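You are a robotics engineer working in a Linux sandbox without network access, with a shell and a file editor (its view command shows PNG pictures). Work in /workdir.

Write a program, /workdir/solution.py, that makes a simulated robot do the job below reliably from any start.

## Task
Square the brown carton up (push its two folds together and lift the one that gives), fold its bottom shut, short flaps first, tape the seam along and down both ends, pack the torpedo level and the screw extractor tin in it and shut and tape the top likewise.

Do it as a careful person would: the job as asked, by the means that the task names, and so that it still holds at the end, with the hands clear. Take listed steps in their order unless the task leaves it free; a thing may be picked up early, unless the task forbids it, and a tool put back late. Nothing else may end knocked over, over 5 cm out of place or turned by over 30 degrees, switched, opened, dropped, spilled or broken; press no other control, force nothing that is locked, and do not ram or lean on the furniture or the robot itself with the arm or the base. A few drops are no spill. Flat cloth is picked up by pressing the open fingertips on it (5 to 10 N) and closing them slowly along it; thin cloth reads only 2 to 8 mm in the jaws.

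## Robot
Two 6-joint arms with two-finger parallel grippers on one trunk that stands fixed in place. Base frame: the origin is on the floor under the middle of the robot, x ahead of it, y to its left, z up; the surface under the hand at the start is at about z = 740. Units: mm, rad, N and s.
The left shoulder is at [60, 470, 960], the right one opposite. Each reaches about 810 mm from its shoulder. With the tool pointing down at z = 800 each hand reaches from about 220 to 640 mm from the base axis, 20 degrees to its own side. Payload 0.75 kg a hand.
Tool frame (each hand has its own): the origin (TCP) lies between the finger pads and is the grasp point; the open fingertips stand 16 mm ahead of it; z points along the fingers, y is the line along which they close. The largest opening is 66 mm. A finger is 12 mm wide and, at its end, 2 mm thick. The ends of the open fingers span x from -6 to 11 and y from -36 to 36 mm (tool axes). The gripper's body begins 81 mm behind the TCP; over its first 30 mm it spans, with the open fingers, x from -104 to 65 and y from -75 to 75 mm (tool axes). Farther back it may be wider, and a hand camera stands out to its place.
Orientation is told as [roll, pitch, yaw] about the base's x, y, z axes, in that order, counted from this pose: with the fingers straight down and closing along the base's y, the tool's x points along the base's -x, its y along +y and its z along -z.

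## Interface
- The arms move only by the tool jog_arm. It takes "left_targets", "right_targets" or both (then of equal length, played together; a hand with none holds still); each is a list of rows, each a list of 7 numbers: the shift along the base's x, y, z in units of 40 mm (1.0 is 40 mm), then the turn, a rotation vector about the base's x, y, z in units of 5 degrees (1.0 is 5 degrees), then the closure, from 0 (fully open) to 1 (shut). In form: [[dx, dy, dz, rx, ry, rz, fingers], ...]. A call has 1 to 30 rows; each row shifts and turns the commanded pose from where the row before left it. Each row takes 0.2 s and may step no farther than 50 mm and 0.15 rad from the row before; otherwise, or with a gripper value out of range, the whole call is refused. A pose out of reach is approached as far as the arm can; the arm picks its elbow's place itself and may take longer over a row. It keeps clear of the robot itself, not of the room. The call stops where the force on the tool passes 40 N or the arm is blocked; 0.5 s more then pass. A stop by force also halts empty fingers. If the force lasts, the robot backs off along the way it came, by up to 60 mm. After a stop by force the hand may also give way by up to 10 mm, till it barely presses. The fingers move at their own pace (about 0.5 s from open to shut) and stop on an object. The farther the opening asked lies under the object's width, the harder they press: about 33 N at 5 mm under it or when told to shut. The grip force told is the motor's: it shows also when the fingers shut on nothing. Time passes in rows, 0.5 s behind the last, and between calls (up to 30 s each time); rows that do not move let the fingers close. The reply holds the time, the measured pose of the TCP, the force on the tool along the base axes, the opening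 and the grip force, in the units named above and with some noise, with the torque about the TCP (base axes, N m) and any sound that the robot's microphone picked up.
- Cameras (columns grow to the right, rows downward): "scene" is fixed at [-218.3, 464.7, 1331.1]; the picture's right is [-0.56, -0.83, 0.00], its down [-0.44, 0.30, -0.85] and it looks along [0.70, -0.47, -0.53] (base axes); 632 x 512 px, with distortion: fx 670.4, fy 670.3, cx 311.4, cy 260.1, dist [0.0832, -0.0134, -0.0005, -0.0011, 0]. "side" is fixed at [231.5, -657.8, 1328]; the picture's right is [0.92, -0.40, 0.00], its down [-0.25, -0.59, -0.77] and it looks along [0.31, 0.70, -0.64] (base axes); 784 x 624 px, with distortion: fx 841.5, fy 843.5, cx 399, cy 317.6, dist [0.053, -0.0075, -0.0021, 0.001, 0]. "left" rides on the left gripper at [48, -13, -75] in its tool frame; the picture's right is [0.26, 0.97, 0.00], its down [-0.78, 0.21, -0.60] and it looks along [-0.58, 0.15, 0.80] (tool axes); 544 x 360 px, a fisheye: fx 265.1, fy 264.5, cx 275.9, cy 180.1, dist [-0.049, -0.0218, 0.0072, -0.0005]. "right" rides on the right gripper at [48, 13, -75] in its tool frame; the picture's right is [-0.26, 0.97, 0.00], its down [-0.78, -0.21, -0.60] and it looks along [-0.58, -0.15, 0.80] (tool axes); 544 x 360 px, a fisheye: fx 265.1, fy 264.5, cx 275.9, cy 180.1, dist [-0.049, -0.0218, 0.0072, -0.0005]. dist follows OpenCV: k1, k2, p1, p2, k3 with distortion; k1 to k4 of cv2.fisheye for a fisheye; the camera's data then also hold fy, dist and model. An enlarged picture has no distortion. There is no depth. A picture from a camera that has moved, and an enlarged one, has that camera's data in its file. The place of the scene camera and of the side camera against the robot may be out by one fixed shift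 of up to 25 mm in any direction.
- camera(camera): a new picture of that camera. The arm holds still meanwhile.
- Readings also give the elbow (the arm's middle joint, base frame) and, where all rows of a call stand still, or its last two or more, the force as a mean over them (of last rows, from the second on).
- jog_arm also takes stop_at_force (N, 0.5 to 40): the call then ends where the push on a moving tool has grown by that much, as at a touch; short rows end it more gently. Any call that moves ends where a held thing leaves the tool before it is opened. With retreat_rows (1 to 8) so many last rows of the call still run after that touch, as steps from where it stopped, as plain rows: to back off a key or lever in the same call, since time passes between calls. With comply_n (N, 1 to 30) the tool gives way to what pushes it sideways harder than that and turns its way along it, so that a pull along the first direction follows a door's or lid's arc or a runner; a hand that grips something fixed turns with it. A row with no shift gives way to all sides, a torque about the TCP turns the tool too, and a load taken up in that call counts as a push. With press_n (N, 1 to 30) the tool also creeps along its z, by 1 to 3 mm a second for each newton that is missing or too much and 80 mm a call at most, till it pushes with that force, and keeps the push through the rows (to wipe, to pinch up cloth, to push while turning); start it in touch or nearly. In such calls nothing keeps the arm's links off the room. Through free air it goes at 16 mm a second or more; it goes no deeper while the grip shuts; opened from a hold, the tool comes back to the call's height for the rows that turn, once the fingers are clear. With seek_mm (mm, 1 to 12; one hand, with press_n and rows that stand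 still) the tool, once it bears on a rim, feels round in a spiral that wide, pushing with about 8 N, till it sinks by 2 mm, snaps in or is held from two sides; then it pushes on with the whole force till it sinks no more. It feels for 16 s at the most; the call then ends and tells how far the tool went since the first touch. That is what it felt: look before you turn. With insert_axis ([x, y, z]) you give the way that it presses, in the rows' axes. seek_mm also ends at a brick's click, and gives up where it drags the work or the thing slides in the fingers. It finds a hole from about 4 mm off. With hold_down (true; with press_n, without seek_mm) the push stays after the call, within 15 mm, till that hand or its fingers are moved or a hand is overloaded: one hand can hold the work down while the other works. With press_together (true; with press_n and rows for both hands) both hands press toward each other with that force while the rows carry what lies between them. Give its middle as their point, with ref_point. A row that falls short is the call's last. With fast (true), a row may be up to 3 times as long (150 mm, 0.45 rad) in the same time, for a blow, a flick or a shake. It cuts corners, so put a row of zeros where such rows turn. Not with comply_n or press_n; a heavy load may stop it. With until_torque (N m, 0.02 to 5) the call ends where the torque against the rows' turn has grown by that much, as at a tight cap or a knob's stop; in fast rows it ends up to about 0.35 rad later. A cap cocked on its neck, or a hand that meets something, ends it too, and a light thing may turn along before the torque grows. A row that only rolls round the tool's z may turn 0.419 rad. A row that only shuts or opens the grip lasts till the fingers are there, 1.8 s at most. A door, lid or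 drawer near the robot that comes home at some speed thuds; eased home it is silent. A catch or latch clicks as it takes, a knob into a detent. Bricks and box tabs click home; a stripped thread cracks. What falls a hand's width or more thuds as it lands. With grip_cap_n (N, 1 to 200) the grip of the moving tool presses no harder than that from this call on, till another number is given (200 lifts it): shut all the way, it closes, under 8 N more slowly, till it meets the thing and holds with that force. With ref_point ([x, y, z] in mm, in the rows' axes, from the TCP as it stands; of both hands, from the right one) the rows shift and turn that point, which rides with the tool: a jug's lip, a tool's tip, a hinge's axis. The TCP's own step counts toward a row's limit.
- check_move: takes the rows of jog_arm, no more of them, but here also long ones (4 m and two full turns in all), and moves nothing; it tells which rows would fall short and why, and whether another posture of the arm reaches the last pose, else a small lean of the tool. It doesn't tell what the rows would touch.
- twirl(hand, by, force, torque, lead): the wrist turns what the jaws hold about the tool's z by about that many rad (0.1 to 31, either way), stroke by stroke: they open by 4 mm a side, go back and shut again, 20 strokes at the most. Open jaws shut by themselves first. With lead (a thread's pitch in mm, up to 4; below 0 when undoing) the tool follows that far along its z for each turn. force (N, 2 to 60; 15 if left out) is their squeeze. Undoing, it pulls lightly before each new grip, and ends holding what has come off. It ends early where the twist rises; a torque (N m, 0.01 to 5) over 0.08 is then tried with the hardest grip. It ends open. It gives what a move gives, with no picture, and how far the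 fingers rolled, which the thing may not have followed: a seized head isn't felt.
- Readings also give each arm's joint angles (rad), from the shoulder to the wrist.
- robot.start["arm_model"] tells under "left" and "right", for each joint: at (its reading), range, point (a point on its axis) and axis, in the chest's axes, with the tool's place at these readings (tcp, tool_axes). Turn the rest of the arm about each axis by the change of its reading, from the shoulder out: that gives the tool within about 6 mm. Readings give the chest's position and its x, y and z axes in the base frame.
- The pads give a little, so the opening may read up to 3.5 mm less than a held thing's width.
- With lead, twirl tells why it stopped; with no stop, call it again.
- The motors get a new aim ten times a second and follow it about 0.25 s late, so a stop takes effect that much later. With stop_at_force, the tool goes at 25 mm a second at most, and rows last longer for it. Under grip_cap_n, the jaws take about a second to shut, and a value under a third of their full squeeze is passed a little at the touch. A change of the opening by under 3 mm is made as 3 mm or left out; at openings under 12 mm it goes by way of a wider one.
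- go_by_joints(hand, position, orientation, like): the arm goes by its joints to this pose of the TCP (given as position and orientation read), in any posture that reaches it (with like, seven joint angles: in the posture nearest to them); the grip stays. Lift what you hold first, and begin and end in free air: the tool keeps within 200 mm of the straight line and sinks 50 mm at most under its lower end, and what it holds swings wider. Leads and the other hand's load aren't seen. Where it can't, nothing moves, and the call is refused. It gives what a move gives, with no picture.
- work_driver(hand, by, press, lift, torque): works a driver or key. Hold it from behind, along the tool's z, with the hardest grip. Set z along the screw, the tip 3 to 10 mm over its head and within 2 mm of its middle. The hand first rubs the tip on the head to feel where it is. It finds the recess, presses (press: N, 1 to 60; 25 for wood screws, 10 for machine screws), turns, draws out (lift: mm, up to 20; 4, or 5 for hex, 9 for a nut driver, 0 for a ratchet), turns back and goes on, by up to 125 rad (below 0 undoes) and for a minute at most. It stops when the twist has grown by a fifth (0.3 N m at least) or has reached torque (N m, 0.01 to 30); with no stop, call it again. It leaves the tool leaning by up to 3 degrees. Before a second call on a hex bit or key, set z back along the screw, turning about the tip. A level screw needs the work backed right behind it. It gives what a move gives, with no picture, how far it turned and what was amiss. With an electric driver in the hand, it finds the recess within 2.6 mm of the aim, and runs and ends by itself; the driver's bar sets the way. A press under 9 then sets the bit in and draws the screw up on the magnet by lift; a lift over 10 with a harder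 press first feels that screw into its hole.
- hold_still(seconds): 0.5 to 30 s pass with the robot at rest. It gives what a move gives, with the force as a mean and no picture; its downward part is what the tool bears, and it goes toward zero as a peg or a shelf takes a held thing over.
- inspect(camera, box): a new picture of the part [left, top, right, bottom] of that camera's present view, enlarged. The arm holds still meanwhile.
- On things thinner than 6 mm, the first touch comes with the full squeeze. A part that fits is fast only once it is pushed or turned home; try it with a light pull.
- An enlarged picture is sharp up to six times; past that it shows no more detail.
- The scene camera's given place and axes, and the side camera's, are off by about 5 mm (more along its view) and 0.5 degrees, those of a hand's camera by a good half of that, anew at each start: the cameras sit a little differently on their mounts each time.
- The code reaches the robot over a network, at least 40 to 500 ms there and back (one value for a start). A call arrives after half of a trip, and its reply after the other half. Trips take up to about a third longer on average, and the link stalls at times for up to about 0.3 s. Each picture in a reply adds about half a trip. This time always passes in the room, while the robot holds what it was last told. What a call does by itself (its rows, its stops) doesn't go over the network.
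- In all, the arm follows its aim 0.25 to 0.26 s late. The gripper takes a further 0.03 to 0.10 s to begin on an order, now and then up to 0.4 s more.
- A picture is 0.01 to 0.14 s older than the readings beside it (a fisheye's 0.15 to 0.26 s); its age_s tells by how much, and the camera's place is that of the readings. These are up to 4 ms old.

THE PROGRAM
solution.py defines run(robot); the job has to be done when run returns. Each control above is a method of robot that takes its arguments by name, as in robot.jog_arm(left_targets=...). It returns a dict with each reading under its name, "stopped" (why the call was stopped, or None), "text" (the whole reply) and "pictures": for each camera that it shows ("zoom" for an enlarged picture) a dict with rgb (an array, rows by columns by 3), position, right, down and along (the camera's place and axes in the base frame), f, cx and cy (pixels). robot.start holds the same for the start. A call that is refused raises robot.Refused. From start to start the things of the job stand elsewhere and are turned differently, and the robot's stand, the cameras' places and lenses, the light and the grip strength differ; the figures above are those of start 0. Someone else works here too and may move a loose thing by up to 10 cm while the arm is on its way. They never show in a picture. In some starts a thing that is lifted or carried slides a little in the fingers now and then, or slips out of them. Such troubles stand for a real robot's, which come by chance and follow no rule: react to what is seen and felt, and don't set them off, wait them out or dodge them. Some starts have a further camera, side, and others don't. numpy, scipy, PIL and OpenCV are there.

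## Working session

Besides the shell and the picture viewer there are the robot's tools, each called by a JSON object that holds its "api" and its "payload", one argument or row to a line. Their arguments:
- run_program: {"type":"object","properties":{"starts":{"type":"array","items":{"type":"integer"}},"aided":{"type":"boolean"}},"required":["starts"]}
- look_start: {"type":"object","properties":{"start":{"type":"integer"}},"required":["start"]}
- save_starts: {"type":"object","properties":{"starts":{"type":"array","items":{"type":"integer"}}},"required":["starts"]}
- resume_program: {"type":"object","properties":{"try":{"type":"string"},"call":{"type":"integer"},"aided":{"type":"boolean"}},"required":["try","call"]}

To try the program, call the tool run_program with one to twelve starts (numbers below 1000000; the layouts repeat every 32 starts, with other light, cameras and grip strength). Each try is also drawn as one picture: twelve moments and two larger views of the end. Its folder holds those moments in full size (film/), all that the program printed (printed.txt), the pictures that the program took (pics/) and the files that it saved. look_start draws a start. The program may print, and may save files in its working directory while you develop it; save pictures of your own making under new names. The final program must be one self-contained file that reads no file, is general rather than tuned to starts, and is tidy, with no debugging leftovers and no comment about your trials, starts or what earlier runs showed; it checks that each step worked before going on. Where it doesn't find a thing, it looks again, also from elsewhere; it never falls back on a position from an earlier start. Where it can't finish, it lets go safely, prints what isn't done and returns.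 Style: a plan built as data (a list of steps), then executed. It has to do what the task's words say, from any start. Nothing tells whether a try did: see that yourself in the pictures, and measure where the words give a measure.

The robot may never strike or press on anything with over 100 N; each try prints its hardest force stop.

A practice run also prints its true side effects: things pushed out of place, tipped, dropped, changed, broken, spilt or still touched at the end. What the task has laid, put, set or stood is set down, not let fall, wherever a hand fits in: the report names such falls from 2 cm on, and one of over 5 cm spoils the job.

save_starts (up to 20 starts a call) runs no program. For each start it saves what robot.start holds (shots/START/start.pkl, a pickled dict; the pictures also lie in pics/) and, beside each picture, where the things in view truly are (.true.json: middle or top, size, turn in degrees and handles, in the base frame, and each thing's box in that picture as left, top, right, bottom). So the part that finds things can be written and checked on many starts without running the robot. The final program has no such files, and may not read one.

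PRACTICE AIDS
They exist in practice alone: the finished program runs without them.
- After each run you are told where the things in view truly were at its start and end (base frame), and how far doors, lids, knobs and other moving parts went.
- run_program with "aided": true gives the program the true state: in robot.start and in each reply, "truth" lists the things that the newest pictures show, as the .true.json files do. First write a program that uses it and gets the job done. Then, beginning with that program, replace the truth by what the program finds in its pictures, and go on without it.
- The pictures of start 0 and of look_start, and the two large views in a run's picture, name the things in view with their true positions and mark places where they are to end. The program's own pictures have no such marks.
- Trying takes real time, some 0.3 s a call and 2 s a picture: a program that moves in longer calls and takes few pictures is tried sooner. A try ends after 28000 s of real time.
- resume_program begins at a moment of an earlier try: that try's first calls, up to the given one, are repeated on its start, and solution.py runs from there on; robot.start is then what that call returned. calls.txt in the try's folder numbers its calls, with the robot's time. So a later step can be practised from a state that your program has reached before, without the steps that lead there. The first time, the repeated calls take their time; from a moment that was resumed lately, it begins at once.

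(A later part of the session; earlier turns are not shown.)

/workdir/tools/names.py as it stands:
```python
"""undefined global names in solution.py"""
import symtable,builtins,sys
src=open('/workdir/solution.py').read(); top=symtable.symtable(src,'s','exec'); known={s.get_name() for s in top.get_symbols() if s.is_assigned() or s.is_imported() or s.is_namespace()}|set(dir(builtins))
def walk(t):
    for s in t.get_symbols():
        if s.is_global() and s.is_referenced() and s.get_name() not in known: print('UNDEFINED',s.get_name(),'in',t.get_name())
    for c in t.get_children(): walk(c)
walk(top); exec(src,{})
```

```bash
                [40, 40, 10] + 2 * [1, 1, 1, 2.5, 2.5, 2.5, 0.7, 0.7, 0.7, 0.3, 0.3, 0.3], BROWN, cameras,
                loose=[0.7] * 3 + [0.15] * 3, reaches=(40, 28, 18, 12, 8, 5, 3, 3))
    require(found.share > 0.7, "the pictures of the flat carton don't agree")
    job.errors = dict(zip(HANDS, found.values[3:].reshape(2, 12)))
    job.aim = {hand: job.pose(hand) for hand in HANDS}
    job.carton = at(*found.values[:2], TABLE) @ rz(found.values[2])
    for view in views:
        view.pose = view.corrected(job.errors[view.hand])
    job.things = {thing.name: find(views, thing) for thing in (LEVEL, TIN, GUN)}


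def all_found(job):
    for thing in (LEVEL, TIN, GUN):
        if job.things[thing.name] is None:
            job.spot(thing)
    return all(job.things.values())


# ---------------------------------------------------------------- loose things

# Poses of the hand in a thing's frame: to look from, to pause at, to grip at, and as it is once the fingers have shut.
Grasp = namedtuple("Grasp", "look pause grip held")
HAND_CORNERS = np.array([[-104, 0, -81], [65, 0, -81], [0, 75, -81], [0, -75, -81]])
HANDLE = at(-186, 32, -1)  # where the tape gun is gripped, in its frame
GUN_STAND = at(470, -595, TABLE) @ rz(12) @ at(186, -32)  # where the right arm can take the gun as taping needs it
CLEAR_Y = 290.0  # the carton and the hands need the table up to here
PARKING = [at(x, y, TABLE) for y in (335, 405) for x in range(540, 339, -20)]


def most_upright(thing, pose):
    """The most upright grasp that the left hand reaches."""
    shifts = np.linspace(-1, 1, 5) * (thing.length / 2 - 28)
    options = sorted(product((0, 180), range(-45, 46, 5), range(-28, 29, 7), shifts),
                     key=lambda o: abs(o[1]) + 4 * abs(o[2]) + 0.7 * abs(o[3]) + abs(wrap(heading(pose) + o[0] + 25)) / 100)
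    for half_turn, tilt, cant, along in options:
        point = rz(half_turn) @ at(along, 0, 24 + abs(cant) / 3)
        grip = point @ rx(cant) @ ry(tilt) @ DOWN
        if carry(grip, HAND_CORNERS)[:, 2].min() > 15 and comfortable("left", pose @ grip):
            return Grasp(at(z=40) @ grip @ at(z=-90), at(z=20) @ grip @ at(z=-30), grip, point @ ry(tilt) @ DOWN)
    raise Trouble(f"the {thing.name} lies out of reach")


def by_handle(thing, pose):
    grip = at(z=29) @ HANDLE @ DOWN
    return Grasp(at(z=150) @ grip, at(z=50) @ grip, grip, grip)


def take(job, thing, way):
    """Grip a thing; way(thing, pose) gives the grasp, which is returned."""
    hand = thing.hand
    for _ in range(4):
        pose = job.things[thing.name].pose
        job.travel(hand, pose @ way(thing, pose).look, grip={hand: 0})
        if not job.spot(thing):
            job.rise(hand, 900)
            continue
        pose, form = job.things[thing.name]
        grasp = way(thing, pose)
        job.swing({hand: pose @ grasp.pause})
        job.settle({hand: pose @ grasp.pause})
        refine([job.view(hand)], thing, job.things[thing.name])
        job.move({hand: pose @ grasp.grip}, step=10, grip={hand: closure(form.width + 30)})
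        require(norm(place(job.pose(hand)) - place(pose @ grasp.grip)) < 10, f"the fingers did not get round the {thing.name}")
        job.settle({hand: pose @ grasp.grip}, within=4)
        job.fingers(hand, 0)
        require(abs(job.width(hand) - form.width) < 7, f"the fingers missed the {thing.name}")
        job.load[hand] = Load(thing, job.pose(hand))
        return grasp
    raise Trouble(f"the {thing.name} is not found twice in one place")


def release(job, hand, room=20):
    thing = job.load[hand].thing
    require(job.holds(hand), f"the {thing.name} slipped out of the fingers")
    job.load[hand] = None
    job.fingers(hand, job.width(hand) + room)


def bring(job, thing, grasp, goal, lift):
    """Carry the gripped thing low over the table, set it down at the goal and go up to look at it."""
    hand, (pose, form) = thing.hand, job.things[thing.name]
    job.move({hand: [at(z=lift) @ stop @ grasp.held for stop in (pose, goal)]}, step=20)
    job.move({hand: at(z=-3) @ goal @ grasp.held}, step=10)
    release(job, hand)
    job.things[thing.name] = Sighting(goal, form)
    job.move({hand: at(z=130) @ job.aim[hand]})
    job.swing({hand: goal @ grasp.look}, grip={hand: 0})


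def put_back(job, hand):
    """Set what the hand holds down where it was taken."""
    thing, taken_at = job.load[hand] or (None, None)
    if thing is not None:
        job.travel(hand, at(z=75 if thing is GUN else 210) @ taken_at, high=thing is GUN)
        job.move({hand: at(z=25) @ taken_at}, step=15)
        job.move({hand: at(z=-3) @ taken_at}, step=8, touch=True)
        release(job, hand, room=40)
        job.move({hand: at(z=75) @ taken_at}, step=15, grip={hand: 0}, rest=1)


def spine(thing, pose):
    return carry(pose, np.linspace([-thing.length / 2, 0, 0], [thing.length / 2, 0, 0], 9))


def handy(job, thing, pose):
    """Whether a thing at this pose is out of the carton's way and can be taken from straight above."""
    other = TIN if thing is LEVEL else LEVEL
    width, beside = job.things[thing.name].form.width, job.things[other.name]
    gap = np.linalg.norm(spine(thing, pose)[:, None] - spine(other, beside.pose), axis=2).min() - (width + beside.form.width) / 2
    return spine(thing, pose)[:, 1].min() - width / 2 > CLEAR_Y and gap > 25 and stretch("left", pose @ at(z=24) @ DOWN) < REACH - 15


def park(job, thing):
    """Put a thing that goes into the carton out of the carton's way."""
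    if handy(job, thing, job.things[thing.name].pose):
        job.travel("left", at(z=154) @ job.things[thing.name].pose @ DOWN, grip={"left": 0})
        return
    grasp = take(job, thing, most_upright)
    pose = job.things[thing.name].pose
    free = [spot for spot in PARKING if all(handy(job, thing, at(*off) @ spot) for off in ((0, 0), (8, 8), (-8, -8)))]
    goals = [spot @ rz(turned) for spot in free for turned in sorted((0, 180), key=lambda angle: abs(wrap(angle - heading(pose))))]
    goal = next((goal for goal in goals if all(slack(joints_for("left", blend(pose, goal, part) @ grasp.held)) > 0.1
                                               for part in np.linspace(0, 1, 20))), None)
    require(goal is not None, f"there is no room for the {thing.name}")
    bring(job, thing, grasp, goal, lift=45)


def parked(job, thing):
    job.spot(thing)
    return handy(job, thing, job.things[thing.name].pose)


def shift_gun(job, goal):
    """Slide the tape gun to the goal, or to where it lay at first."""
    grasp = take(job, GUN, by_handle)
    if job.gun_place is None:
        job.gun_place = job.things[GUN.name].pose
    bring(job, GUN, grasp, job.gun_place if goal is None else goal, lift=12)


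def gun_lies(job, goal):
    job.spot(GUN)
    return close_to(job.things[GUN.name].pose, job.gun_place if goal is None else goal, 25, 7)
EOF
cat > src/d_carton.py <<'EOF'


# ---------------------------------------------------------------- squaring

SQUARING = at(400, -85, TABLE)
STANDING = at(400, -20, TABLE)
PACKING = at(385, -5, TABLE)
TAPING = {ON_FLAPS: at(385, -115, TABLE) @ rz(60), ON_BOTTOM: at(402, -115, TABLE) @ rz(60)}
PATCH = at(0, -95, 14) @ DOWN @ TIPS  # the right hand's fingertips on the flat carton


def look_from_above(job):
    job.look(lambda: {"right": at(-20, 0, 200 + WIDTH * cosd(job.skew) / 2) @ job.carton @ PATCH, "left": HOME["left"]})


def lies_ready(job):
    look_from_above(job)
    return close_to(job.carton, SQUARING, 20, 5) or job.skew < 75


def slide_flat(job):
    """Slide the flat carton, under the fingertips, to where both hands reach its folds."""
    hand, down = "right", {"right": np.array([0, 0, -5.0])}
    if lies_ready(job):
        return
    job.move({hand: at(z=25) @ job.carton @ PATCH})
    job.move({hand: [job.carton @ PATCH] * 3}, step=10, push=down)
    job.move({hand: [blend(job.carton, SQUARING, part) @ PATCH for part in (0.25, 0.5, 0.75, 1)]}, step=10, push=down)
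    job.carton = SQUARING
    job.move({hand: at(z=40) @ job.aim[hand]}, step=15)


def square(job):
    """Push the two folds together, lift the one that gives, and bend the walls past square so that they stay."""
    flat, opened = job.carton, 0 if job.skew > 80 else 90 - job.skew

    def stop(y, z):
        """The left hand's shut fingers at the left fold."""
        return flat @ at(0, y, z) @ rx(-45) @ DOWN @ TIPS

    def fold(angle):
        return flat @ at(-22, -110 - WIDTH * cosd(angle) - CARD * sind(angle) ** 2, CARD + WIDTH * sind(angle))

    def behind(angle, press, lean=0, tilt=25):
        """One finger of the right hand stands behind the right fold, the other hovers over the carton."""
        return (fold(angle) @ at(0, press * cosd(angle), -1 - 7 * min(1, angle / 30) - press * sind(angle) / 2)
                @ rx(lean * max(0, 1 - angle / 50)) @ ry(-tilt) @ rz(-45) @ DOWN @ at(-9.7, 33) @ TIPS)

    def on_top(angle):
        return fold(angle) @ at(46, 47, CARD) @ ry(3) @ rz(-45) @ DOWN @ at(-9.7, -33) @ TIPS

    def gives(lean):
        above = {"left": stop(131, 50), "right": at(z=50) @ behind(opened, -30, lean)}
        job.swing(above, grip={"left": 1, "right": 0})
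        job.settle(above)
        job.move({"left": stop(131, -2), "right": behind(opened, -30, lean)}, step=12, touch=True)
        job.move({"right": behind(opened, 16, lean)}, step=6, touch=True)
        angles = np.arange(opened, max(opened, 30) + 1, 5)
        job.move({"right": [behind(angle, 15, lean) for angle in angles]}, step=10, touch=True)
        if norm(carry(job.pose("left"), [0, 0, 16]) - carry(job.pose("right"), [9.7, -33, 16])) > 408:
            job.move({"right": [behind(angle, 8, lean) for angle in angles[::-1]] + [behind(opened, -30, lean)]}, step=10)
            return False
        job.move({"right": [behind(angle, 12, lean) for angle in np.linspace(angles[-1], 95, 14)[1:]]}, step=10, touch=True)
        return True

    require(any(gives(lean) for lean in (-3, -12, 5)), "the right fold does not give")
    job.skew = 0
    job.move({"right": [behind(96, 0, tilt=13)]}, step=6, push={"right": np.array([0, 0, -11.0])})
    job.move({"right": on_top(98)}, step=6, push={"right": np.array([0, 0, -11.0])})
    job.move({"left": [stop(150, 20), stop(230, 130), stop(280, 230)]}, step=15)
    job.move({"right": [on_top(angle) for angle in range(100, 136, 5)]}, step=10, push={"right": np.array([0, 0, -6.0])})
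    job.move({"right": [on_top(angle) for angle in range(130, 89, -5)] + [at(z=40) @ on_top(90)]}, step=12)


# ---------------------------------------------------------------- turning and short flaps


def fork(hand, frame, x, z, dip, depth, roll=0, width=66):
    """A hand at its end of the carton: the lower fingertip lies at x and z on the end wall, `depth` inside it."""
    side = SIDE[hand]
    return frame @ at(x, side * (123.5 - depth), z) @ ry(roll) @ rx(side * (dip - 90)) @ DOWN @ at(y=-side * width / 2) @ TIPS


def forks(*stop):
    return {hand: fork(hand, *stop) for hand in HANDS}


def pads(frame, dip, depth):
    """Both fingertips of each hand side by side on its end wall."""
    return {hand: frame @ at(0, SIDE[hand] * (123.5 - depth)) @ rx(SIDE[hand] * (dip - 90)) @ rz(90 * SIDE[hand]) @ DOWN @ at(-2) @ TIPS
            for hand in HANDS}


def through(*pairs):
    """The two hands' paths through these pairs of poses."""
    return {hand: [pair[hand] for pair in pairs] for hand in HANDS}


def squeeze(frame, force=14):
    return {hand: -SIDE[hand] * force * frame[:3, 1] for hand in HANDS}


def clamped(job):
    """Whether the hands squeeze and the carton holds them apart."""
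    aimed, apart = (norm(place(poses("left")) - place(poses("right"))) for poses in (job.aim.get, job.pose))
    return job.push["left"].any() and abs(apart - aimed) < 14


def clamp(job, frame, targets, force=14):
    job.move(targets, step=8, touch=True)
    job.press(squeeze(frame, force))
    require(clamped(job), "the carton is not between the hands")


def look_from_sides(job):
    job.look(lambda: forks(job.carton, 0, 215, 35, -90))


def look_from_ends(job):
    job.look(lambda: forks(job.rim(), 0, 80, 66, -25))


def is_square(job):
    look_from_sides(job)
    return abs(job.skew) < 20


def stand(job):
    """Clamp the lying carton by its end walls and stand it up, with its bottom flaps on top."""
    if job.height != LYING:
        return
    require(is_square(job), "the carton is not square")
    lying, upright = job.carton @ at(0, -WIDTH / 2 * sind(job.skew), 88), STANDING @ at(z=136) @ ry(90)
    high = [at(z=925 - frame[2, 3]) @ frame for frame in (lying, upright)]
    job.move(forks(lying, -30, 0, 0, -25))
    job.settle(forks(lying, -30, 0, 0, -25))
    clamp(job, lying, forks(lying, -30, 0, 0, 2))
    job.move(forks(high[0], -30, 0, 0, 2), step=15, push=squeeze(lying))
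    job.move(through(*[forks(blend(*high, part), -30, 0, 0, 2) for part in np.linspace(0, 1, 16)[1:]]), push=squeeze(STANDING))
    job.carton, job.height, job.skew, job.flaps = STANDING, ON_FLAPS, 0, UP
    job.move(forks(upright, -30, 0, 0, 2), step=10, push=squeeze(STANDING))
    job.move(through(*[forks(job.rim(), 0, -17, -10, 2, roll) for roll in range(90, -1, -15)]), push=squeeze(STANDING))


def stands(job):
    if not clamped(job):
        look_from_sides(job)
    return job.height == ON_FLAPS


def short_flaps(job):
    """Lever both short flaps in with the upper fingers and crease them, the right one most, so that they stay down."""
    if not clamped(job):
        look_from_sides(job)
        job.move(through(forks(job.rim(), 0, 20, 15, -50), forks(job.rim(), 0, -17, 0, -25)))
        job.settle(forks(job.rim(), 0, -17, 0, -25))
        clamp(job, job.carton, forks(job.rim(), 0, -17, 0, 2))
    rim = job.rim()

    def deep(depth):
        return {"left": fork("left", rim, 0, -55, 68, depth) @ rz(-20), "right": fork("right", rim, 0, -48, 78, depth, width=25) @ rz(20)}

    job.move(through(*[forks(rim, 0, -17, dip, 2) for dip in range(0, 67, 11)]), push=squeeze(rim))
    job.flaps = SHORT_DOWN
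    job.move(through(*[forks(rim, 0, -17, 66, -10)] * 3), step=8)
    job.move(deep(-7), step=8, touch=True)
    job.move(deep(3), step=5, touch=True)
    job.fingers("right", 25, touch=True)
    job.fingers("right", 66, touch=True)
    job.move(deep(-7), step=5, touch=True)
    job.move(through(forks(rim, 0, -14, 66, -8), forks(rim, 0, 30, 66, -14)), step=10)


def short_flaps_down(job):
    look_from_ends(job)
    return min(job.flaps[1], job.flaps[3]) > 40


def swivel(job, goal):
    """Clamp the end walls and slide the carton to the goal."""
    look_from_ends(job)
    start, end = job.rim(), goal @ at(z=job.height)
    job.move(through(forks(start, 0, 30, 66, -14), forks(start, 0, -14, 66, -12)), step=12)
    clamp(job, start, forks(start, 0, -14, 66, 2), 12)
    for parts in np.linspace(0, 1, 13)[1:].reshape(3, 4):
        frames = [blend(start, end, part) for part in parts]
        job.move(through(*[forks(frame, 0, -11, 66, 2) for frame in frames]), step=15, push=squeeze(frames[-1], 12))
        job.carton = frames[-1] @ at(z=-job.height)
    job.move(through(*[forks(end, 0, -14, 66, 2)] * 2), push=squeeze(end, 12))
    job.move(forks(end, 0, -14, 66, -10), step=6)
    job.move(forks(end, 0, 56, 75, -20), step=12)


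def stands_at(job, goal):
    look_from_ends(job)
    return close_to(job.carton, goal, 22, 8)


def turn_over(job):
    """Lift the carton by its end walls and set it down on its taped bottom."""
    if job.height == ON_BOTTOM:
        return
    job.move(forks(job.rim(), 0, 40, 66, -80))
    job.move(pads(job.carton @ at(z=170), 15, -70), rest=1)
    require(job.see_carton(job.views()), "the carton is not to be seen")
    start, end = job.carton @ at(z=120), PACKING @ at(z=69) @ ry(-180)
    job.move(pads(start, 8, -20), step=15)
    job.settle(pads(start, 8, -20))
    clamp(job, start, pads(start, 8, 0))
    job.move(pads(at(z=52) @ start, 3, 0), step=12, push=squeeze(start))
    frames = [blend(job.carton, PACKING, part) @ at(z=172 - 45 * max(0, 2 * part - 1) ** 2) @ ry(-180 * part) for part in np.linspace(0, 1, 31)]
    job.move(through(*[pads(frame, 0, 0) for frame in frames[1:]]), push=squeeze(PACKING))
    job.carton, job.height, job.flaps = PACKING, ON_BOTTOM, UP
    job.move(through(pads(at(z=25) @ end, -8, 0), pads(at(z=-3) @ end, -12, 0)), step=8, push=squeeze(PACKING))
    job.move(through(pads(end, -12, -10), pads(end, -12, -15)), step=6)
    job.move(through(pads(at(z=30) @ end, -25, -40), pads(at(z=145) @ end, -35, -80)))


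def stands_open(job):
    look_from_sides(job)
    return job.height == ON_BOTTOM and np.abs(job.flaps).max() < 20


# ---------------------------------------------------------------- packing


def over_floor(job, side, y, z, cant=0, tilt=0):
    """The left hand in or over the carton: its body only just fits between the long flaps, so the fingers cant aside."""
    return job.carton @ at(0, y, z + 96) @ ry(-side * cant) @ at(z=-96) @ rx(-tilt) @ rz(-90) @ DOWN


def pack(job, thing, side):
    """Set a thing on the carton's floor, along the near (-1) or the far (1) wall."""
    hand = "left"
    if packed(job, thing, side):
        return
    job.move({hand: over_floor(job, side, 200, 240, 0, 6)})
    grasp = take(job, thing, most_upright)
    require(norm(place(grasp.grip)[:2]) < 5 and grasp.grip[2, 2] < -0.99, f"the {thing.name} does not lie handy")
    width = job.width(hand)
    job.move({hand: at(z=210) @ job.aim[hand]}, step=20)
    job.swing({hand: over_floor(job, side, 12, 238, 0, 6)})
    job.move({hand: over_floor(job, side, 12, 140, 8, 3)}, step=15)
    job.settle({hand: over_floor(job, side, 12, 140, 8, 3)})
    job.move({hand: [over_floor(job, side, 16, z, cant) for z, cant in ((80, 12), (50, 16), (27 + width / 7, 16))]}, step=10)
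    release(job, hand, room=10)
    job.move({hand: [over_floor(job, side, 16, 80, 12), over_floor(job, side, 16, 140, 8, 3), over_floor(job, side, 16, 225, 0, 6)]}, step=15)


def packed(job, thing, side):
    job.look(lambda: {"left": over_floor(job, side, 60, 240, 0, 6), "right": fork("right", job.carton, 0, 215, 35, -90)})
    view = job.view("left")
    floor = np.array(list(product(np.arange(-80, 81, CELL), np.arange(-116, 117, CELL), [20])))
    area = (view.sample(view.mask(thing.colour), view.pixels(carry(job.carton, floor)), 0.0) > 0).sum() * CELL ** 2
    return area > 0.25 * thing.mark[0] * thing.mark[1]
EOF
cat > src/e_tape.py <<'EOF'


# ---------------------------------------------------------------- long flaps


def reach_in(job, hand, x, y, z, dip=50, slew=0):
    """A hand that points in from its end of the carton, its fingers closing across the seam."""
    side = SIDE[hand]
    return job.rim() @ at(x, y, z) @ rz(slew) @ rx(side * (dip - 90)) @ rz(-90 * side) @ DOWN @ TIPS


def downward(force):
    return np.array([0.0, 0.0, -force])


def long_flaps(job):
    """The left hand holds its short flap down and backs the carton while the right one folds the near flap;
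    then it folds the far flap and stays on both, a fingertip on each side of the seam."""
    def left(x, y, z, dip=50):
        return reach_in(job, "left", x, y, z, dip)

    def near(angle, radius=62, y=45):
        x, z = -85 + radius * sind(angle) - 5 * cosd(angle), 4 + radius * cosd(angle) + 9 * sind(angle) ** 4
        return reach_in(job, "right", x, y, z + 4 * sind(angle) * cosd(angle), slew=-15)

    def far(angle, radius=58):
        return left(52 - radius * sind(angle) + 3 * cosd(angle), 62, 4 + radius * cosd(angle) + 4 * sind(angle))

    job.look(lambda: {"left": left(40, 190, 110), "right": at(z=70) @ near(-25, 62, -150)})
    if job.flaps[2] > 30:
        job.move({"left": left(0, 70, 100)})
        job.move({"left": left(0, 62, 13)}, step=8, touch=True)
        job.press({"left": downward(13)})
        job.flaps = SHUT
        return
    ready = {"left": left(72, 170, 80, 35), "right": at(z=70) @ near(-25)}
    job.move(ready, grip={"left": 0, "right": 1})
    job.settle(ready)
    job.move({"left": [left(72, 125, 45, 35), left(72, 92, 12, 35), left(58, 88, -6, 35)]}, step=10, touch=True)
    job.move({"right": [near(-25), near(0), near(15), near(30), near(45), near(60, 60, 32), near(75, 55, 18), near(90, 45, 5)]}, step=10, touch=True)
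    job.press({"right": downward(11)})
    job.flaps = (50, 90, 0, 74)
    job.move({"left": [left(66, 75, 15, 40), *(far(angle) for angle in (-12, 0, 15, 30, 45, 60)), far(75, 55), left(0, 62, 13)]}, step=10, touch=True)
    job.press({"left": downward(14)})
    job.flaps = SHUT
    job.move({"right": [at(z=40) @ near(90, 45, 5), at(z=100) @ near(90, 45, -140)]}, step=15, grip={"right": 0}, rest=1)


def long_flaps_down(job):
    return job.see_carton(job.views()) and min(job.flaps) > 70 and carry(job.pose("left"), [0, 0, 16])[2] < job.rim()[2, 3] + 25


# ---------------------------------------------------------------- tape

UPRIGHT = np.array([[0, 0, -1, 0], [0, -1, 0, 0], [-1, 0, 0, 0], [0, 0, 0, 1.0]])  # the gun on the seam, in the carton's axes


def on_handle(tilt):
    """The right hand in the gun's frame, reaching along the handle toward the roller."""
    return HANDLE @ ry(-tilt) @ rz(180) @ DOWN


def for_taping(thing, pose):
    require(close_to(pose, GUN_STAND, 35, 10), "the tape gun has left its stand")
    grip = at(z=29) @ on_handle(36)
    return Grasp(at(z=75) @ grip, at(z=30) @ grip, grip, grip)


def fetch_gun(job):
    if not close_to(job.things[GUN.name].pose, GUN_STAND, 35, 10):
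        shift_gun(job, GUN_STAND)
    take(job, GUN, for_taping)
    job.move({"right": at(z=75) @ job.aim["right"]}, step=12)


def holds_gun(job):
    return job.holds("right")


def gun_in_hand(job):
    """The right hand's pose in the gun's frame, as the left camera sees it: the gun sags and slides in the fingers."""
    view, hand = job.view("left"), job.pose("right")

    def held(values):
        return at(*values[:3]) @ on_handle(values[3])

    found = max((fit([view], lambda values: carry(hand @ inv(held(values)), TAPE_SHAPE), [0, 0, 0, tilt], [8, 2, 6, 6], ORANGE)
                 for tilt in (50, 43, 36)), key=merit)
    return held(found.values) if found.share > 0.5 else on_handle(50)


def tape(job):
    """Stick the tape's end on the right end wall, roll it up, along the seam and down the left end wall, and cut it."""
    hand, top, held = "right", job.rim() @ at(z=6), on_handle(50)

    def gun(y, z, lean):
        return top @ at(0, y, z) @ rx(-lean) @ UPRIGHT @ held

    def roll(stops, along=0, up=0, step=8):
        job.move({hand: [gun(*stop) for stop in stops]}, step=step, touch=True, push={hand: top[:3, :3] @ [0, along, up]})

    def aside(x, y, z):
        return top @ at(x, y, z) @ ry(50) @ rz(180) @ DOWN @ TIPS

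    job.travel(hand, gun(-165, 45, 5), high=True)
    require(job.holds(hand), "the tape gun slipped out of the fingers")
    held = gun_in_hand(job)
    job.point[hand] = place(inv(held))
    job.move({hand: [gun(-165, 10, 0), gun(-160, -62, -5)]}, step=15)
    job.move({hand: gun(-150, -62, -5)}, step=8)
    job.settle({hand: gun(-150, -62, -5)}, within=1.5)
    job.heard.clear()
    roll([(-135, -62, -5)] * 3, 10, step=5)
    roll([(-135, -10, -5)], 10, 2)
    roll([(-134, 4, -5), (-130, 13, -5), (-122, 14, -5)], 6, step=5)
    roll([(-110, 12, -5), (-90, 12, -5), (0, 12, -10)], 3, -12)
    job.move({"left": [at(z=30) @ job.aim["left"], at(*top[:3, :3] @ [20, 60, 60]) @ job.aim["left"]]})
    job.swing({"left": aside(90, 50, 50)})
    job.move({"left": [aside(66, 40, 15), aside(62, 40, 0)]}, step=10, touch=True)
    job.press({"left": downward(11)})
    roll([(60, 12, 0), (100, 12, 30), (115, 12, 57)], 3, -11)
    roll([(132, 12, 57), (142, 8, 57)], 2, -6, step=5)
    roll([(143, -4, 57), (140, -18, 57)], 0, -3, step=5)
    roll([(135, -18, 59)] * 3, -10, -2, step=5)
    roll([(135, -62, 59)], -10, -3)
    roll([(135, -62, 45), (137, -62, 33)], -6)
    roll([(165, -60, 35), (170, 40, 30)], step=15)
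    job.point[hand] = np.zeros(3)
    job.move({"left": at(z=60) @ job.aim["left"]}, step=15)
    job.swing({"left": HOME["left"]})


def tape_cut(job):
    return job.heard["rip"] > 0 and job.heard["snap"] > 0


def lay_gun_down(job):
    put_back(job, "right")


def taped(job):
    """Whether tape shows all along the seam and down both end walls."""
    job.travel("right", reach_in(job, "right", -50, -150, 90, 75))
    job.swing({"left": reach_in(job, "left", 0, 150, 90, 75)})
    job.move({"left": reach_in(job, "left", 0, 150, 20, 75), "right": reach_in(job, "right", -50, -150, 20, 75)}, rest=1)
    views = job.views()
    job.move({"left": reach_in(job, "left", 0, 150, 90, 75), "right": reach_in(job, "right", -50, -150, 90, 75)})
    return job.see_carton(views) or True
EOF
cat > src/f_plan.py <<'EOF'


# ---------------------------------------------------------------- the plan


def let_go(job):
    """Set down what the hands hold and bring them clear, whatever stops them on the way."""
    job.point = {hand: np.zeros(3) for hand in HANDS}
    for hand in HANDS:
        if job.load[hand] and not job.holds(hand):
            name = job.load[hand].thing.name
            pose, form = job.things[name]
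            job.things[name] = Sighting(at(*(place(job.pose(hand)) - place(job.load[hand].taken_at))[:2]) @ pose, form)
            job.load[hand] = None
    with suppress(Trouble):
        job.move({hand: at(z=15) @ job.pose(hand) @ at(z=-30) for hand in HANDS}, step=10,
                 grip={hand: 0 for hand in HANDS if not job.load[hand]})
    for hand in HANDS:
        with suppress(Trouble):
            job.rise(hand, 1020)
    for hand in HANDS:
        with suppress(Trouble):
            put_back(job, hand)
        with suppress(Trouble):
            job.travel(hand, HOME[hand])


def hands_clear(job):
    return not any(job.load.values()) and all(job.pose(hand)[2, 3] > 1000 for hand in HANDS)


# do(job, *arguments) acts and worked(job, *arguments) checks; after a failure the job goes on `back` steps earlier.
Step = namedtuple("Step", "what do worked arguments back", defaults=((), 0))


def shut_and_tape(end, height):
    return [
        Step(f"fold the {end}'s short flaps", short_flaps, short_flaps_down),
        Step(f"turn the carton to tape its {end}", swivel, stands_at, (TAPING[height],)),
        Step(f"fold the {end}'s long flaps", long_flaps, long_flaps_down),
        Step(f"take the tape gun for the {end}", fetch_gun, holds_gun, back=1),
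        Step(f"tape the {end}", tape, tape_cut, back=2),
        Step(f"lay the tape gun down and check the {end}'s tape", lay_gun_down, taped, back=3),
    ]


PLAN = [
    Step("find the things", survey, all_found),
    Step("slide the tape gun to its stand", shift_gun, gun_lies, (GUN_STAND,)),
    Step("put the tin aside", park, parked, (TIN,)),
    Step("put the level aside", park, parked, (LEVEL,)),
    Step("slide the flat carton into reach", slide_flat, lies_ready),
    Step("square the carton up", square, is_square, back=1),
    Step("stand the carton bottom up", stand, stands),
    *shut_and_tape("bottom", ON_FLAPS),
    Step("turn the carton back", swivel, stands_at, (PACKING,)),
    Step("turn the carton over", turn_over, stands_open),
    Step("pack the tin", pack, packed, (TIN, -1)),
    Step("pack the level", pack, packed, (LEVEL, 1)),
    *shut_and_tape("top", ON_BOTTOM),
    Step("put the tape gun back in its place", shift_gun, gun_lies, (None,)),
    Step("bring the hands clear", let_go, hands_clear),
]
TRIES = 4  # for each step


def execute(job, index=0):
    failures = Counter()
    while index < len(PLAN):
        step = PLAN[index]
        try:
            step.do(job, *step.arguments)
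            require(step.worked(job, *step.arguments), "the check shows that it has not worked")
            index += 1
        except Trouble as trouble:
            print(f"Trouble in the step '{step.what}': {trouble}")
            let_go(job)
            failures[index] += 1
            if failures[index] == TRIES:
                print("Not done:", "; ".join(step.what for step in PLAN[index:]))
                return
            index -= step.back
    print("The carton is packed and taped shut.")


def run(robot):
    execute(Job(robot))
EOF
cat > src/z_dev.py <<'EOF'


# ================= dev only
import builtins, time, pickle, base64, sys, traceback
from scipy.optimize import least_squares
np.set_printoptions(precision=2, suppress=True, linewidth=200)
def print(*a,**k):
    with open('log.txt','a') as f: builtins.print(*a,**k,file=f)
def I(v): return '('+' '.join('%d'%round(x) for x in v)+')'
STEPFUNS={f.__name__ for s in PLAN for f in (s.do,s.worked)}|{'take','bring','put_back','release','clamp','gun_in_hand'}
def where():
    f=sys._getframe(2); o=[]
    while f:
        if f.f_code.co_name in STEPFUNS: o.append('%s:%d'%(f.f_code.co_name,f.f_lineno-f.f_code.co_firstlineno))
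        f=f.f_back
    return '/'.join(o[::-1])
def flat_truth(T):
    L=[(n,q) for n,q in (('front bottom flap',(-93.5,0)),('front top flap',(93.5,0)),('back bottom flap',(-93.5,-169.9)),('back top flap',(93.5,-169.9)),('brown carton',(0,0)),('back wall',(0,-169.9)),('left wall',(0,35.1)),('right wall',(0,-205)),('left top flap',(89.8,35.1)),('left bottom flap',(-89.8,35.1)),('right top flap',(89.8,-205)),('right bottom flap',(-89.8,-205))) if n in T]
    P=np.array([T[n]['centre'][:2] for n,q in L]); Q=np.array([q for n,q in L])
    return least_squares(lambda p:(Q@rz(p[2])[:2,:2].T+p[:2]-P).ravel(),[400,-100,0]).x
THINGS={T.name:T for T in (LEVEL,TIN,GUN)}
KEEP=('aim','lead','push','grip','point','errors','carton','height','skew','flaps','gun_place','mem','index','cams','heard')
class Dev(Job):
    def __init__(s,robot):
        super().__init__(robot); s.t0=time.time(); s.T={}; s.ALL={}; s.mem=np.eye(4); s.index=0; s.warn={}; s.cams=list(robot.start.get('pictures',[])); s.aided='truth' in robot.start; s.last=None; s.troubles=0
        if STATE: s.restore(pickle.loads(base64.b64decode(STATE)))
    def restore(s,d):
        s.__dict__.update(d); s.things={n:t and Sighting(t[0],THINGS[n].forms[t[1]]) for n,t in s.things.items()}; s.load={h:l and Load(THINGS[l[0]],l[1]) for h,l in s.load.items()}
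    def state(s):
        d={k:v for k,v in s.__dict__.items() if k in KEEP}
        d['things']={n:t and (t.pose,[i for i,f in enumerate(THINGS[n].forms) if f is t.form][0]) for n,t in s.things.items()}; d['load']={h:l and (l.thing.name,l.taken_at) for h,l in s.load.items()}
        return d
    def dump(s):
        with open('state.txt','a') as f: f.write('%.2f %s\n'%(s.reply['time_s'],base64.b64encode(pickle.dumps(s.state())).decode()))
    def rows(s,h,beats):
        Q=np.array([joints_for(h,p,s.joints(h)[4]) for p in [s.aim[h]]+[b[0] for b in beats]]); far=max(stretch(h,b[0]) for b in beats)-REACH
        if far>2: s.warn[h+' beyond']=round(far)
        q=min(Q,key=slack)
        if slack(q)<0.03: s.warn[h+' limit']=I(np.degrees(q))
        if np.abs(np.diff(Q,axis=0)).max()>0.5: s.warn[h+' jump']=I(np.degrees(Q[0]))+I(np.degrees(Q[-1]))
        return super().rows(h,beats)
    def move(s,paths,**kw):
        w=where()
        try: super().move(paths,**kw)
        finally:
            o='m %s t=%.0f'%(w,s.reply['time_s'])
            for h,p in paths.items():
                d,r=between(p[-1] if isinstance(p,list) else p,s.pose(h))
                o+=' | %s%s e%s%s F%s w%.0f'%(h[0],I(place(s.pose(h))),I(d),I(np.degrees(r)) if norm(r)>0.05 else '',I(s.reply[h+'_force']),s.width(h))
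            ex=[l for l in s.reply['text'].split('\n') if l and not l.startswith(('time_s','left_','right_','chest','left joints','right joints','stops so far'))]
            print(o+''.join(' TEXT '+l[:110] for l in ex)+(' WARN %s'%s.warn if s.warn else '')); s.warn={}
        if s.aided and any(n in w for n in LOOK): s.outside()
    def truth(s,r): s.T={t['name'].replace('brown carton ','').replace('red ',''):t for t in r.get('truth',[])}; s.ALL.update(s.T)
    def outside(s,c='side'):
        r=s.robot.camera(camera=c if c in s.cams else 'scene'); s.truth(r); s.st()
    def view(s,h):
        v=super().view(h); s.truth(s.reply); s.last=v
        with open('views.pkl','ab') as f: pickle.dump(dict(t=s.reply['time_s'],where=where(),hand=h,pic={k:x for k,x in s.reply['pictures'][h].items() if k!='rgb'},joints=v.joints,state=s.state(),T=s.T,poses={k:s.pose(k) for k in HANDS}),f)
        return v
    def true_carton(s):
        T=s.T
        if s.height==LYING:
            if s.skew>80 and 'back wall' in T: p=flat_truth(T); return s.mem@at(*p[:2],TABLE)@rz(p[2])
            if 'brown carton' in T: c=T['brown carton']; return s.mem@at(*c['centre'][:2],TABLE)@rz(c['yaw']+90)
        elif 'left wall' in T and 'right wall' in T:
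            l=np.array(T['left wall']['centre']); r=np.array(T['right wall']['centre']); d=(l-r)*np.sign((l-r)@s.carton[:3,1])
            return s.mem@at(*((l+r)/2)[:2],TABLE)@rz(np.degrees(np.arctan2(-d[0],d[1])))
    def true_gun(s):
        g=s.T.get('tape gun')
        if not g or not s.load['right']: return None
        c=carry(s.mem,g['centre']); d=carry(s.mem,g['handles'][0])-c; N=s.pose('right')@inv(on_handle(50))
        def pose(r): P=turn(r)@N; P[:3,3]=c-P[:3,:3]@[-141.5,50.5,0]; return P
        def res(r): P=pose(r); return [*(P[:3,:3]@[-93.9,-17.7,0]-d),np.degrees(np.arccos(P[2,2]))-g['tilt'],*(r*5)]
        return pose(least_squares(res,np.zeros(3)).x)
    def st(s):
        T=s.T
        if not T or s.carton is None: return
        P=s.true_carton(); w=T.get('left wall') or T.get('right wall'); c=T.get('brown carton')
        o='   true '+('%s %.0f'%(I(place(P)[:2]),heading(P)) if P is not None else '?')+(' z%d tilt %d'%(c['centre'][2],c['tilt']) if c else '')+' wall %s'%(w and round(w['now']))
        for e in ('bottom','top'): o+=' %s '%e+' '.join('%d'%round(T[f'{n} {e} flap']['now']) if f'{n} {e} flap' in T else '?' for n in ('left','right','front','back'))
        G=s.true_gun()
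        if G is not None and G[2,3]>800:
            D=inv(s.pose('right')@inv(on_handle(50)))@G; Q=inv((s.carton if P is None else P)@at(z=s.height+6))@G
            o+=' | inhand %s%s roller %s lean %.0f side %.0f steer %.0f'%(I(place(D)),I(np.degrees(between(np.eye(4),D)[1])),I(place(Q)),np.degrees(np.arctan2(-Q[1,0],-Q[2,0])),np.degrees(np.arcsin(-Q[2,2])),np.degrees(np.arcsin(Q[1,2])))
        print(o)
    def see_carton(s,views):
        FITS.clear(); ok=super().see_carton(views); f=max(FITS,key=merit)
        print('  see %s %s share %.2f %s n %d%s'%(where(),I(f.values),f.share,f.shares,f.count,' RUMMAGED %.2f'%FITS[0].share if len(FITS)>1 else '')); s.st(); return ok
FITS=[]; _fit=fit; _find=find; _refine=refine; _inhand=gun_in_hand; JOB=None
def fit(*a,**k):
    f=_fit(*a,**k); FITS.append(f)
    if len(f.values)>20: print('  cal %s share %.2f min %.2f'%(f.values[:3],f.share,f.shares.min()))
    return f
def versus(thing,got):
    t=JOB.T.get(thing.name)
    if got is None or t is None: return 'found %s in view %s'%(got is not None,t is not None)
    D=inv(JOB.mem@at(*t['centre'][:2],TABLE)@rz(t['yaw'])@(at(141.5,-50.5) if thing is GUN else at()))@got.pose
    return 'err %s %.1f tilt %s'%(I(place(D)[:2]),wrap(heading(D),180),t['tilt'])
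def find(views,thing):
    if len(views)>2 and JOB.ALL: p=flat_truth(JOB.ALL); JOB.mem=JOB.carton@inv(at(*p[:2],TABLE)@rz(p[2])); JOB.T=JOB.ALL
    FITS.clear(); got=_find(views,thing)
    print('  find',thing.name[-5:],got and '%s %.0f w%d'%(I(place(got.pose)[:2]),heading(got.pose),got.form.width),['%.2f/%d'%(f.share,f.count) for f in FITS],versus(thing,got)); return got
def refine(views,thing,rough):
    got,f=_refine(views,thing,rough)
    if sys._getframe(1).f_code.co_name=='take': print('  again',thing.name[-5:],I(f.values),'%.2f/%d'%(f.share,f.count),versus(thing,got))
    return got,f
def gun_in_hand(job):
    FITS.clear(); held=_inhand(job); f=max(FITS,key=merit); D=on_handle(50)@inv(held)
    print('  gun %s %.2f/%d -> inhand %s%s'%(I(f.values),f.share,f.count,I(place(D)),I(np.degrees(between(np.eye(4),D)[1])))); job.st(); return held
class Halt(BaseException): pass
def traced(i,step):
    def do(job,*a):
        job.index=i; job.dump()
        if i>=STOP: raise Halt
        print('STEP %d %s t=%.0f/%.0f'%(i,step.what,job.reply['time_s'],time.time()-job.t0)); return watch(step.do,job,a)
    def worked(job,*a):
        ok=watch(step.worked,job,a)
        if not ok: job.troubles+=1; print('CHECK FAILED')
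        if job.aided and (not ok or i in PEEK): job.outside()
        if job.troubles>MAXTROUBLE: raise Halt
        return ok
    def watch(f,job,a):
        try: return f(job,*a)
        except Trouble as e:
            job.troubles+=1; print('TROUBLE',str(e)[:120]); job.outside()
            if job.troubles>MAXTROUBLE: raise Halt
            raise
    return step._replace(do=do,worked=worked)
def run(robot):
    global JOB
    JOB=Dev(robot); PLAN[:]=[traced(i,s) for i,s in enumerate(PLAN)]
    try: execute(JOB,JOB.index)
    except Halt: print('HALT')
    except Exception: print('CRASH',traceback.format_exc()[-900:])
    print('END t=%.0f/%.0f troubles %d'%(JOB.reply['time_s'],time.time()-JOB.t0,JOB.troubles))
EOF
cat > mk.sh <<'EOF'
#!/bin/bash
# usage: [R=run_start S=step] [LOOK="'tape',"] [PEEK=3,4] [STOP=n] [MT=n] mk.sh [extra.py]   (S: resume where that step first begins; prints the call)
cd /workdir
python3 - "$@" <<'PY'
import glob,os,sys,pickle,base64
E=os.environ.get; S=''
if E('R'):
    d=sorted(glob.glob(f"runs/{E('R')}*"))[-1]
    L=[l.split() for l in open(d+'/state.txt')]; L=[l for l in L if pickle.loads(base64.b64decode(l[1]))['index']==int(E('S'))][int(E('K','0'))]
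    C=[l.split() for l in open(d+'/calls.txt') if l.split()[0].isdigit()]; c=min(C,key=lambda c:abs(float(c[1])-float(L[0]))); S=L[1]; print('resume',d,'call',c[:3],L[0])
src=''.join(open(f).read() for f in sorted(glob.glob('src/[a-y]_*.py')))
open('final.py','w').write(src)
open('solution.py','w').write(src+open('src/z_dev.py').read()+f"STATE='{S}'\nLOOK=[{E('LOOK','')}]\nPEEK=[{E('PEEK','')}]\nSTOP={E('STOP','99')}\nMAXTROUBLE={E('MT','3')}\n"+''.join(open(f).read() for f in sys.argv[1:]))
PY
python3 tools/names.py; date
EOF
cat > tools/fake.py <<'EOF'
"""kinematic dry run on the 32 layouts: python3 tools/fake.py layout [grep]"""
import sys, pickle, builtins, os
os.chdir('/tmp'); exec(open('/workdir/solution.py').read())
OUT=[]
def print(*a,**k): OUT.append(' '.join(map(str,a)))
class Fake:
    class Refused(Exception): pass
    def __init__(s,start):
        s.start=pickle.load(open(f'/workdir/shots/{start}/start.pkl','rb')); s.r={k:v for k,v in s.start.items() if k!='pictures'}
        a=Arms(s); s.P={h:a.pose(h) for h in HANDS}; s.Q={h:[] for h in HANDS}
    def jog_arm(s,**kw):
        for h in HANDS:
            for row in kw.get(h+'_targets',[]):
                P=turn(np.radians(np.array(row[3:6])*5))@s.P[h]; P[:3,3]=place(s.P[h])+np.array(row[:3])*40; s.P[h]=P
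                q=joints_for(h,P,1); s.Q[h].append([*np.degrees(q),stretch(h,P)]); w=66*(1-row[6])
                f=sys._getframe(); 
                while f and f.f_code.co_name!='take': f=f.f_back
                t=f.f_locals['thing'] if f else JOB.load[h] and JOB.load[h].thing
                if t and t.hand==h: w=max(w,t.forms[0].width)
                s.r={**s.r,h+'_position':place(P).copy(),h+'_orientation':Rotation.from_matrix((P@DOWN)[:3,:3]).as_euler('xyz'),h+'_joint angles':np.insert(q,2,0),h+'_width':w}
        s.r['time_s']+=0.2*len(kw.get('left_targets',kw.get('right_targets')))+0.7; s.r['text']='time_s\nheard: rip, snap' if JOB.load['right'] else 'time_s'; s.r['stopped']=None
        return s.r
FRICTION=FRICTION*0; STIFFNESS=STIFFNESS*1e6
class Dry(Dev):
    def dump(s): pass
    def view(s,h): return None
    def outside(s): pass
    def see_carton(s,v): return True
    def spot(s,t): return True
def refine(v,t,r): return r,Fit(np.zeros(3),1,[1],99)
def gun_in_hand(job): return on_handle(50)
PACKED=set()
def packed(job,thing,side):
    job.look(lambda: {"left": over_floor(job, side, 60, 240, 0, 6), "right": fork("right", job.carton, 0, 215, 35, -90)}); return False
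for n in sys.argv[1].split(','):
    L=pickle.load(open('/tmp/lay.pkl','rb'))[int(n)]; OUT.clear()
    JOB=job=Dry(Fake(int(n))); C=L['carton']; job.carton=C
    job.things={T.name:Sighting(L.get(T.name if T is not GUN else 'gun',at(C[0,3]+190,C[1,3]-450,TABLE)@rz(heading(C))),T.forms[0]) for T in (LEVEL,TIN,GUN)}
    job.swing({h:lookout(h,*LOOKOUTS[h][-1]) for h in HANDS})
    for i,st in enumerate(PLAN[1:int(os.environ.get('STOP',99))],1):
        try:
            st.do(job,*st.arguments); ok=True if st.worked.__name__ in ('packed',) else st.worked(job,*st.arguments)
        except Trouble as e: ok=str(e)
        o='%s %2d %-12s %s t=%3d'%(n,i,st.do.__name__[:12],ok,job.reply['time_s'])
        for h in HANDS:
            Q=np.array(job.robot.Q[h]); job.robot.Q[h]=[]
            o+=' | '+h[0]+(' '.join('%4d..%-4d'%(Q[:,i].min(),Q[:,i].max()) for i in (2,3,4,5,6)) if len(Q) else ' '*54)
        if len(sys.argv)<3 or ok is not True and not ok is np.True_: builtins.print(o)
        for l in OUT:
            if 'WARN' in l: builtins.print('      ',n,l.split()[1],l[l.index('WARN'):])
        OUT.clear()
EOF
./mk.sh && python3 tools/fake.py 19
```

```text
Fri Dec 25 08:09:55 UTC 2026
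19  1 shift_gun    True t= 17 | l  72..86      0..0      81..94     30..57    480..520  | r  80..129     0..0      31..90    -28..45    312..499 
19  2 park         True t= 35 | l  44..83      0..0      55..86   -164..24    488..580  | r                                                      
19  3 park         True t= 59 | l  75..102     0..0      44..72   -157..85    422..514  | r                                                      
19  4 slide_flat   True t= 72 | l  80..96      0..0      72..85      9..23    447..498  | r  86..114     0..0      39..78    -23..42    375..481 
19  5 square       True t=110 | l  96..112     4..82     33..82    -32..20    385..446  | r  56..137   -84..59     11..83    -24..148   274..558 
19  6 stand        True t=128 | l 105..116    65..122    51..87    -70..38    367..413  | r 110..128    59..116    71..91    -76..37    313..393 
19  7 short_flaps  True t=145 | l  76..115    19..113    45..82    -61..52    373..510  | r  83..118    10..108    48..85    -62..56    358..489 
19  8 swivel       True t=162 | l  43..87    -17..21     47..86     31..137   475..582  | r  37..93     13..25     55..113   -30..31    455..590 
       19 stands_at:1 WARN {'right beyond': 15}
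19  9 long_flaps   True t=188 | l  56..110   -76..-17    34..76     51..129   391..559  | r  37..104    22..39     83..116  -115..-32   416..590 
       19 long_flaps:30 WARN {'right beyond': 7}
19 10 fetch_gun    True t=206 | l                                                       | r  39..125    39..95     21..114  -101..84    330..587 
19 11 tape         True t=272 | l  49..96    -35..51     51..85    -91..61    447..571  | r  54..121   -69..64     24..81    -50..84    344..562 
19 12 lay_gun_down True t=313 | l  52..92    -10..0      72..85     25..45    459..567  | r  42..125   -43..97     21..109  -126..84    330..583 
19 13 swivel       True t=333 | l  52..92    -17..21     46..85     30..138   460..567  | r  37..94     11..24     54..113  -116..40    453..590 
       19 swivel:2 WARN {'right beyond': 15}
       19 swivel:4 WARN {'right beyond': 3}
19 14 turn_over    True t=362 | l  87..124    20..111    56..81   -160..34    333..475  | r  89..125    20..109    57..82   -161..34    331..470 
19 15 pack         True t=393 | l  37..112     0..61     55..93    -53..15    384..589  | r 116..116    64..64     61..61    -18..-18   368..368 
19 16 pack         True t=422 | l  37..90    -16..4      53..93    -53..7     466..589  | r 116..116    64..64     61..61    -18..-18   368..368 
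19 17 short_flaps  True t=447 | l  47..122     6..111    37..87    -72..44    340..576  | r  94..123    12..110    37..84    -72..55    337..452 
19 18 swivel       True t=465 | l  56..99    -19..26     33..71     23..140   436..559  | r  37..100    12..28     42..106   -34..28    430..590 
       19 stands_at:1 WARN {'right beyond': 13}
19 19 long_flaps   True t=491 | l  69..116   -95..-19    28..61     59..132   367..530  | r  39..108    21..40     74..108  -124..-36   400..587 
19 20 fetch_gun    True t=508 | l                                                       | r  43..125    36..95     21..106  -108..84    330..581 
19 21 tape         True t=575 | l  53..96    -41..53     41..85    -99..69    447..565  | r  70..121   -74..64     24..74    -59..84    344..527 
19 22 lay_gun_down True t=616 | l  65..93    -11..0      59..84     25..45    455..539  | r  53..125   -47..97     21..96   -129..84    330..566 
19 23 shift_gun    True t=633 | l                                                       | r  54..129     0..11     31..95   -122..-14   312..562 
19 24 let_go       True t=643 | l  54..96    -10..0      72..85     23..43    447..563  | r  96..119     0..0      63..85    -14..23    354..447 <string>:242: UserWarning: Gimbal lock detected. Setting third angle to zero since it is not possible to uniquely determine all angles.
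```

```bash
cd /workdir && STOP=7 python3 tools/fake.py $(seq -s, 0 31) q 2>&1 | cut -c1-150 | head -30; LOOK="'tape','long_flaps','turn_over'" PEEK=1,5,6,7,12,16,17,22,24 MT=2 ./mk.sh; cat > logs.sh <<'EOF'
#!/bin/bash
# logs of all starts of the last call; G: grep, X: exclude, N: tail, W: width, K: run, Z: start
cd /workdir; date; K=${K:-$(ls runs | sort -V | tail -1 | cut -d_ -f1)}
for R in runs/${K}_start${Z:-*}; do echo "== $R"; cat $R/printed.txt $(find $R -name log.txt) | grep -vE "${X:-zzzz}" | grep -E "${G:-.}" | cut -c1-${W:-190} | tail -${N:-70}; done
EOF
```

```text
<string>:242: UserWarning: Gimbal lock detected. Setting third angle to zero since it is not possible to uniquely determine all angles.
8  2 park         there is no room for the screw extractor tin t= 25 | l  50..84      1..23     52..80    -75..23    486..569  | r                    
9  2 park         there is no room for the screw extractor tin t= 24 | l  47..81      0..0      57..80     35..73    494..576  | r                    
10  2 park         the screw extractor tin lies out of reach t= 17 | l                                                       | r                      
12  2 park         there is no room for the screw extractor tin t= 24 | l  51..83    -24..-3     40..77     35..72    488..568  | r                   
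14  2 park         there is no room for the screw extractor tin t= 26 | l  53..85      1..30     38..79    -65..24    483..564  | r                   
       20 park:12/bring:3 WARN {'left jump': '(23 61 54 38 50 -77)(20 28 111 -56 14 72)'}
23  2 park         there is no room for the screw extractor tin t= 24 | l  53..84    -35..-3     39..78     35..83    485..565  | r                   
24  3 park         there is no room for the torpedo level t= 44 | l  53..74      1..30     30..70    -93..9     516..564  | r                         
26  2 park         there is no room for the screw extractor tin t= 26 | l  47..84      0..17     56..81    -70..24    486..575  | r                   
27  3 park         there is no room for the torpedo level t= 41 | l  51..88     -2..15     42..56    -61..13    474..569  | r                         
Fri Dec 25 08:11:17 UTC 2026
```

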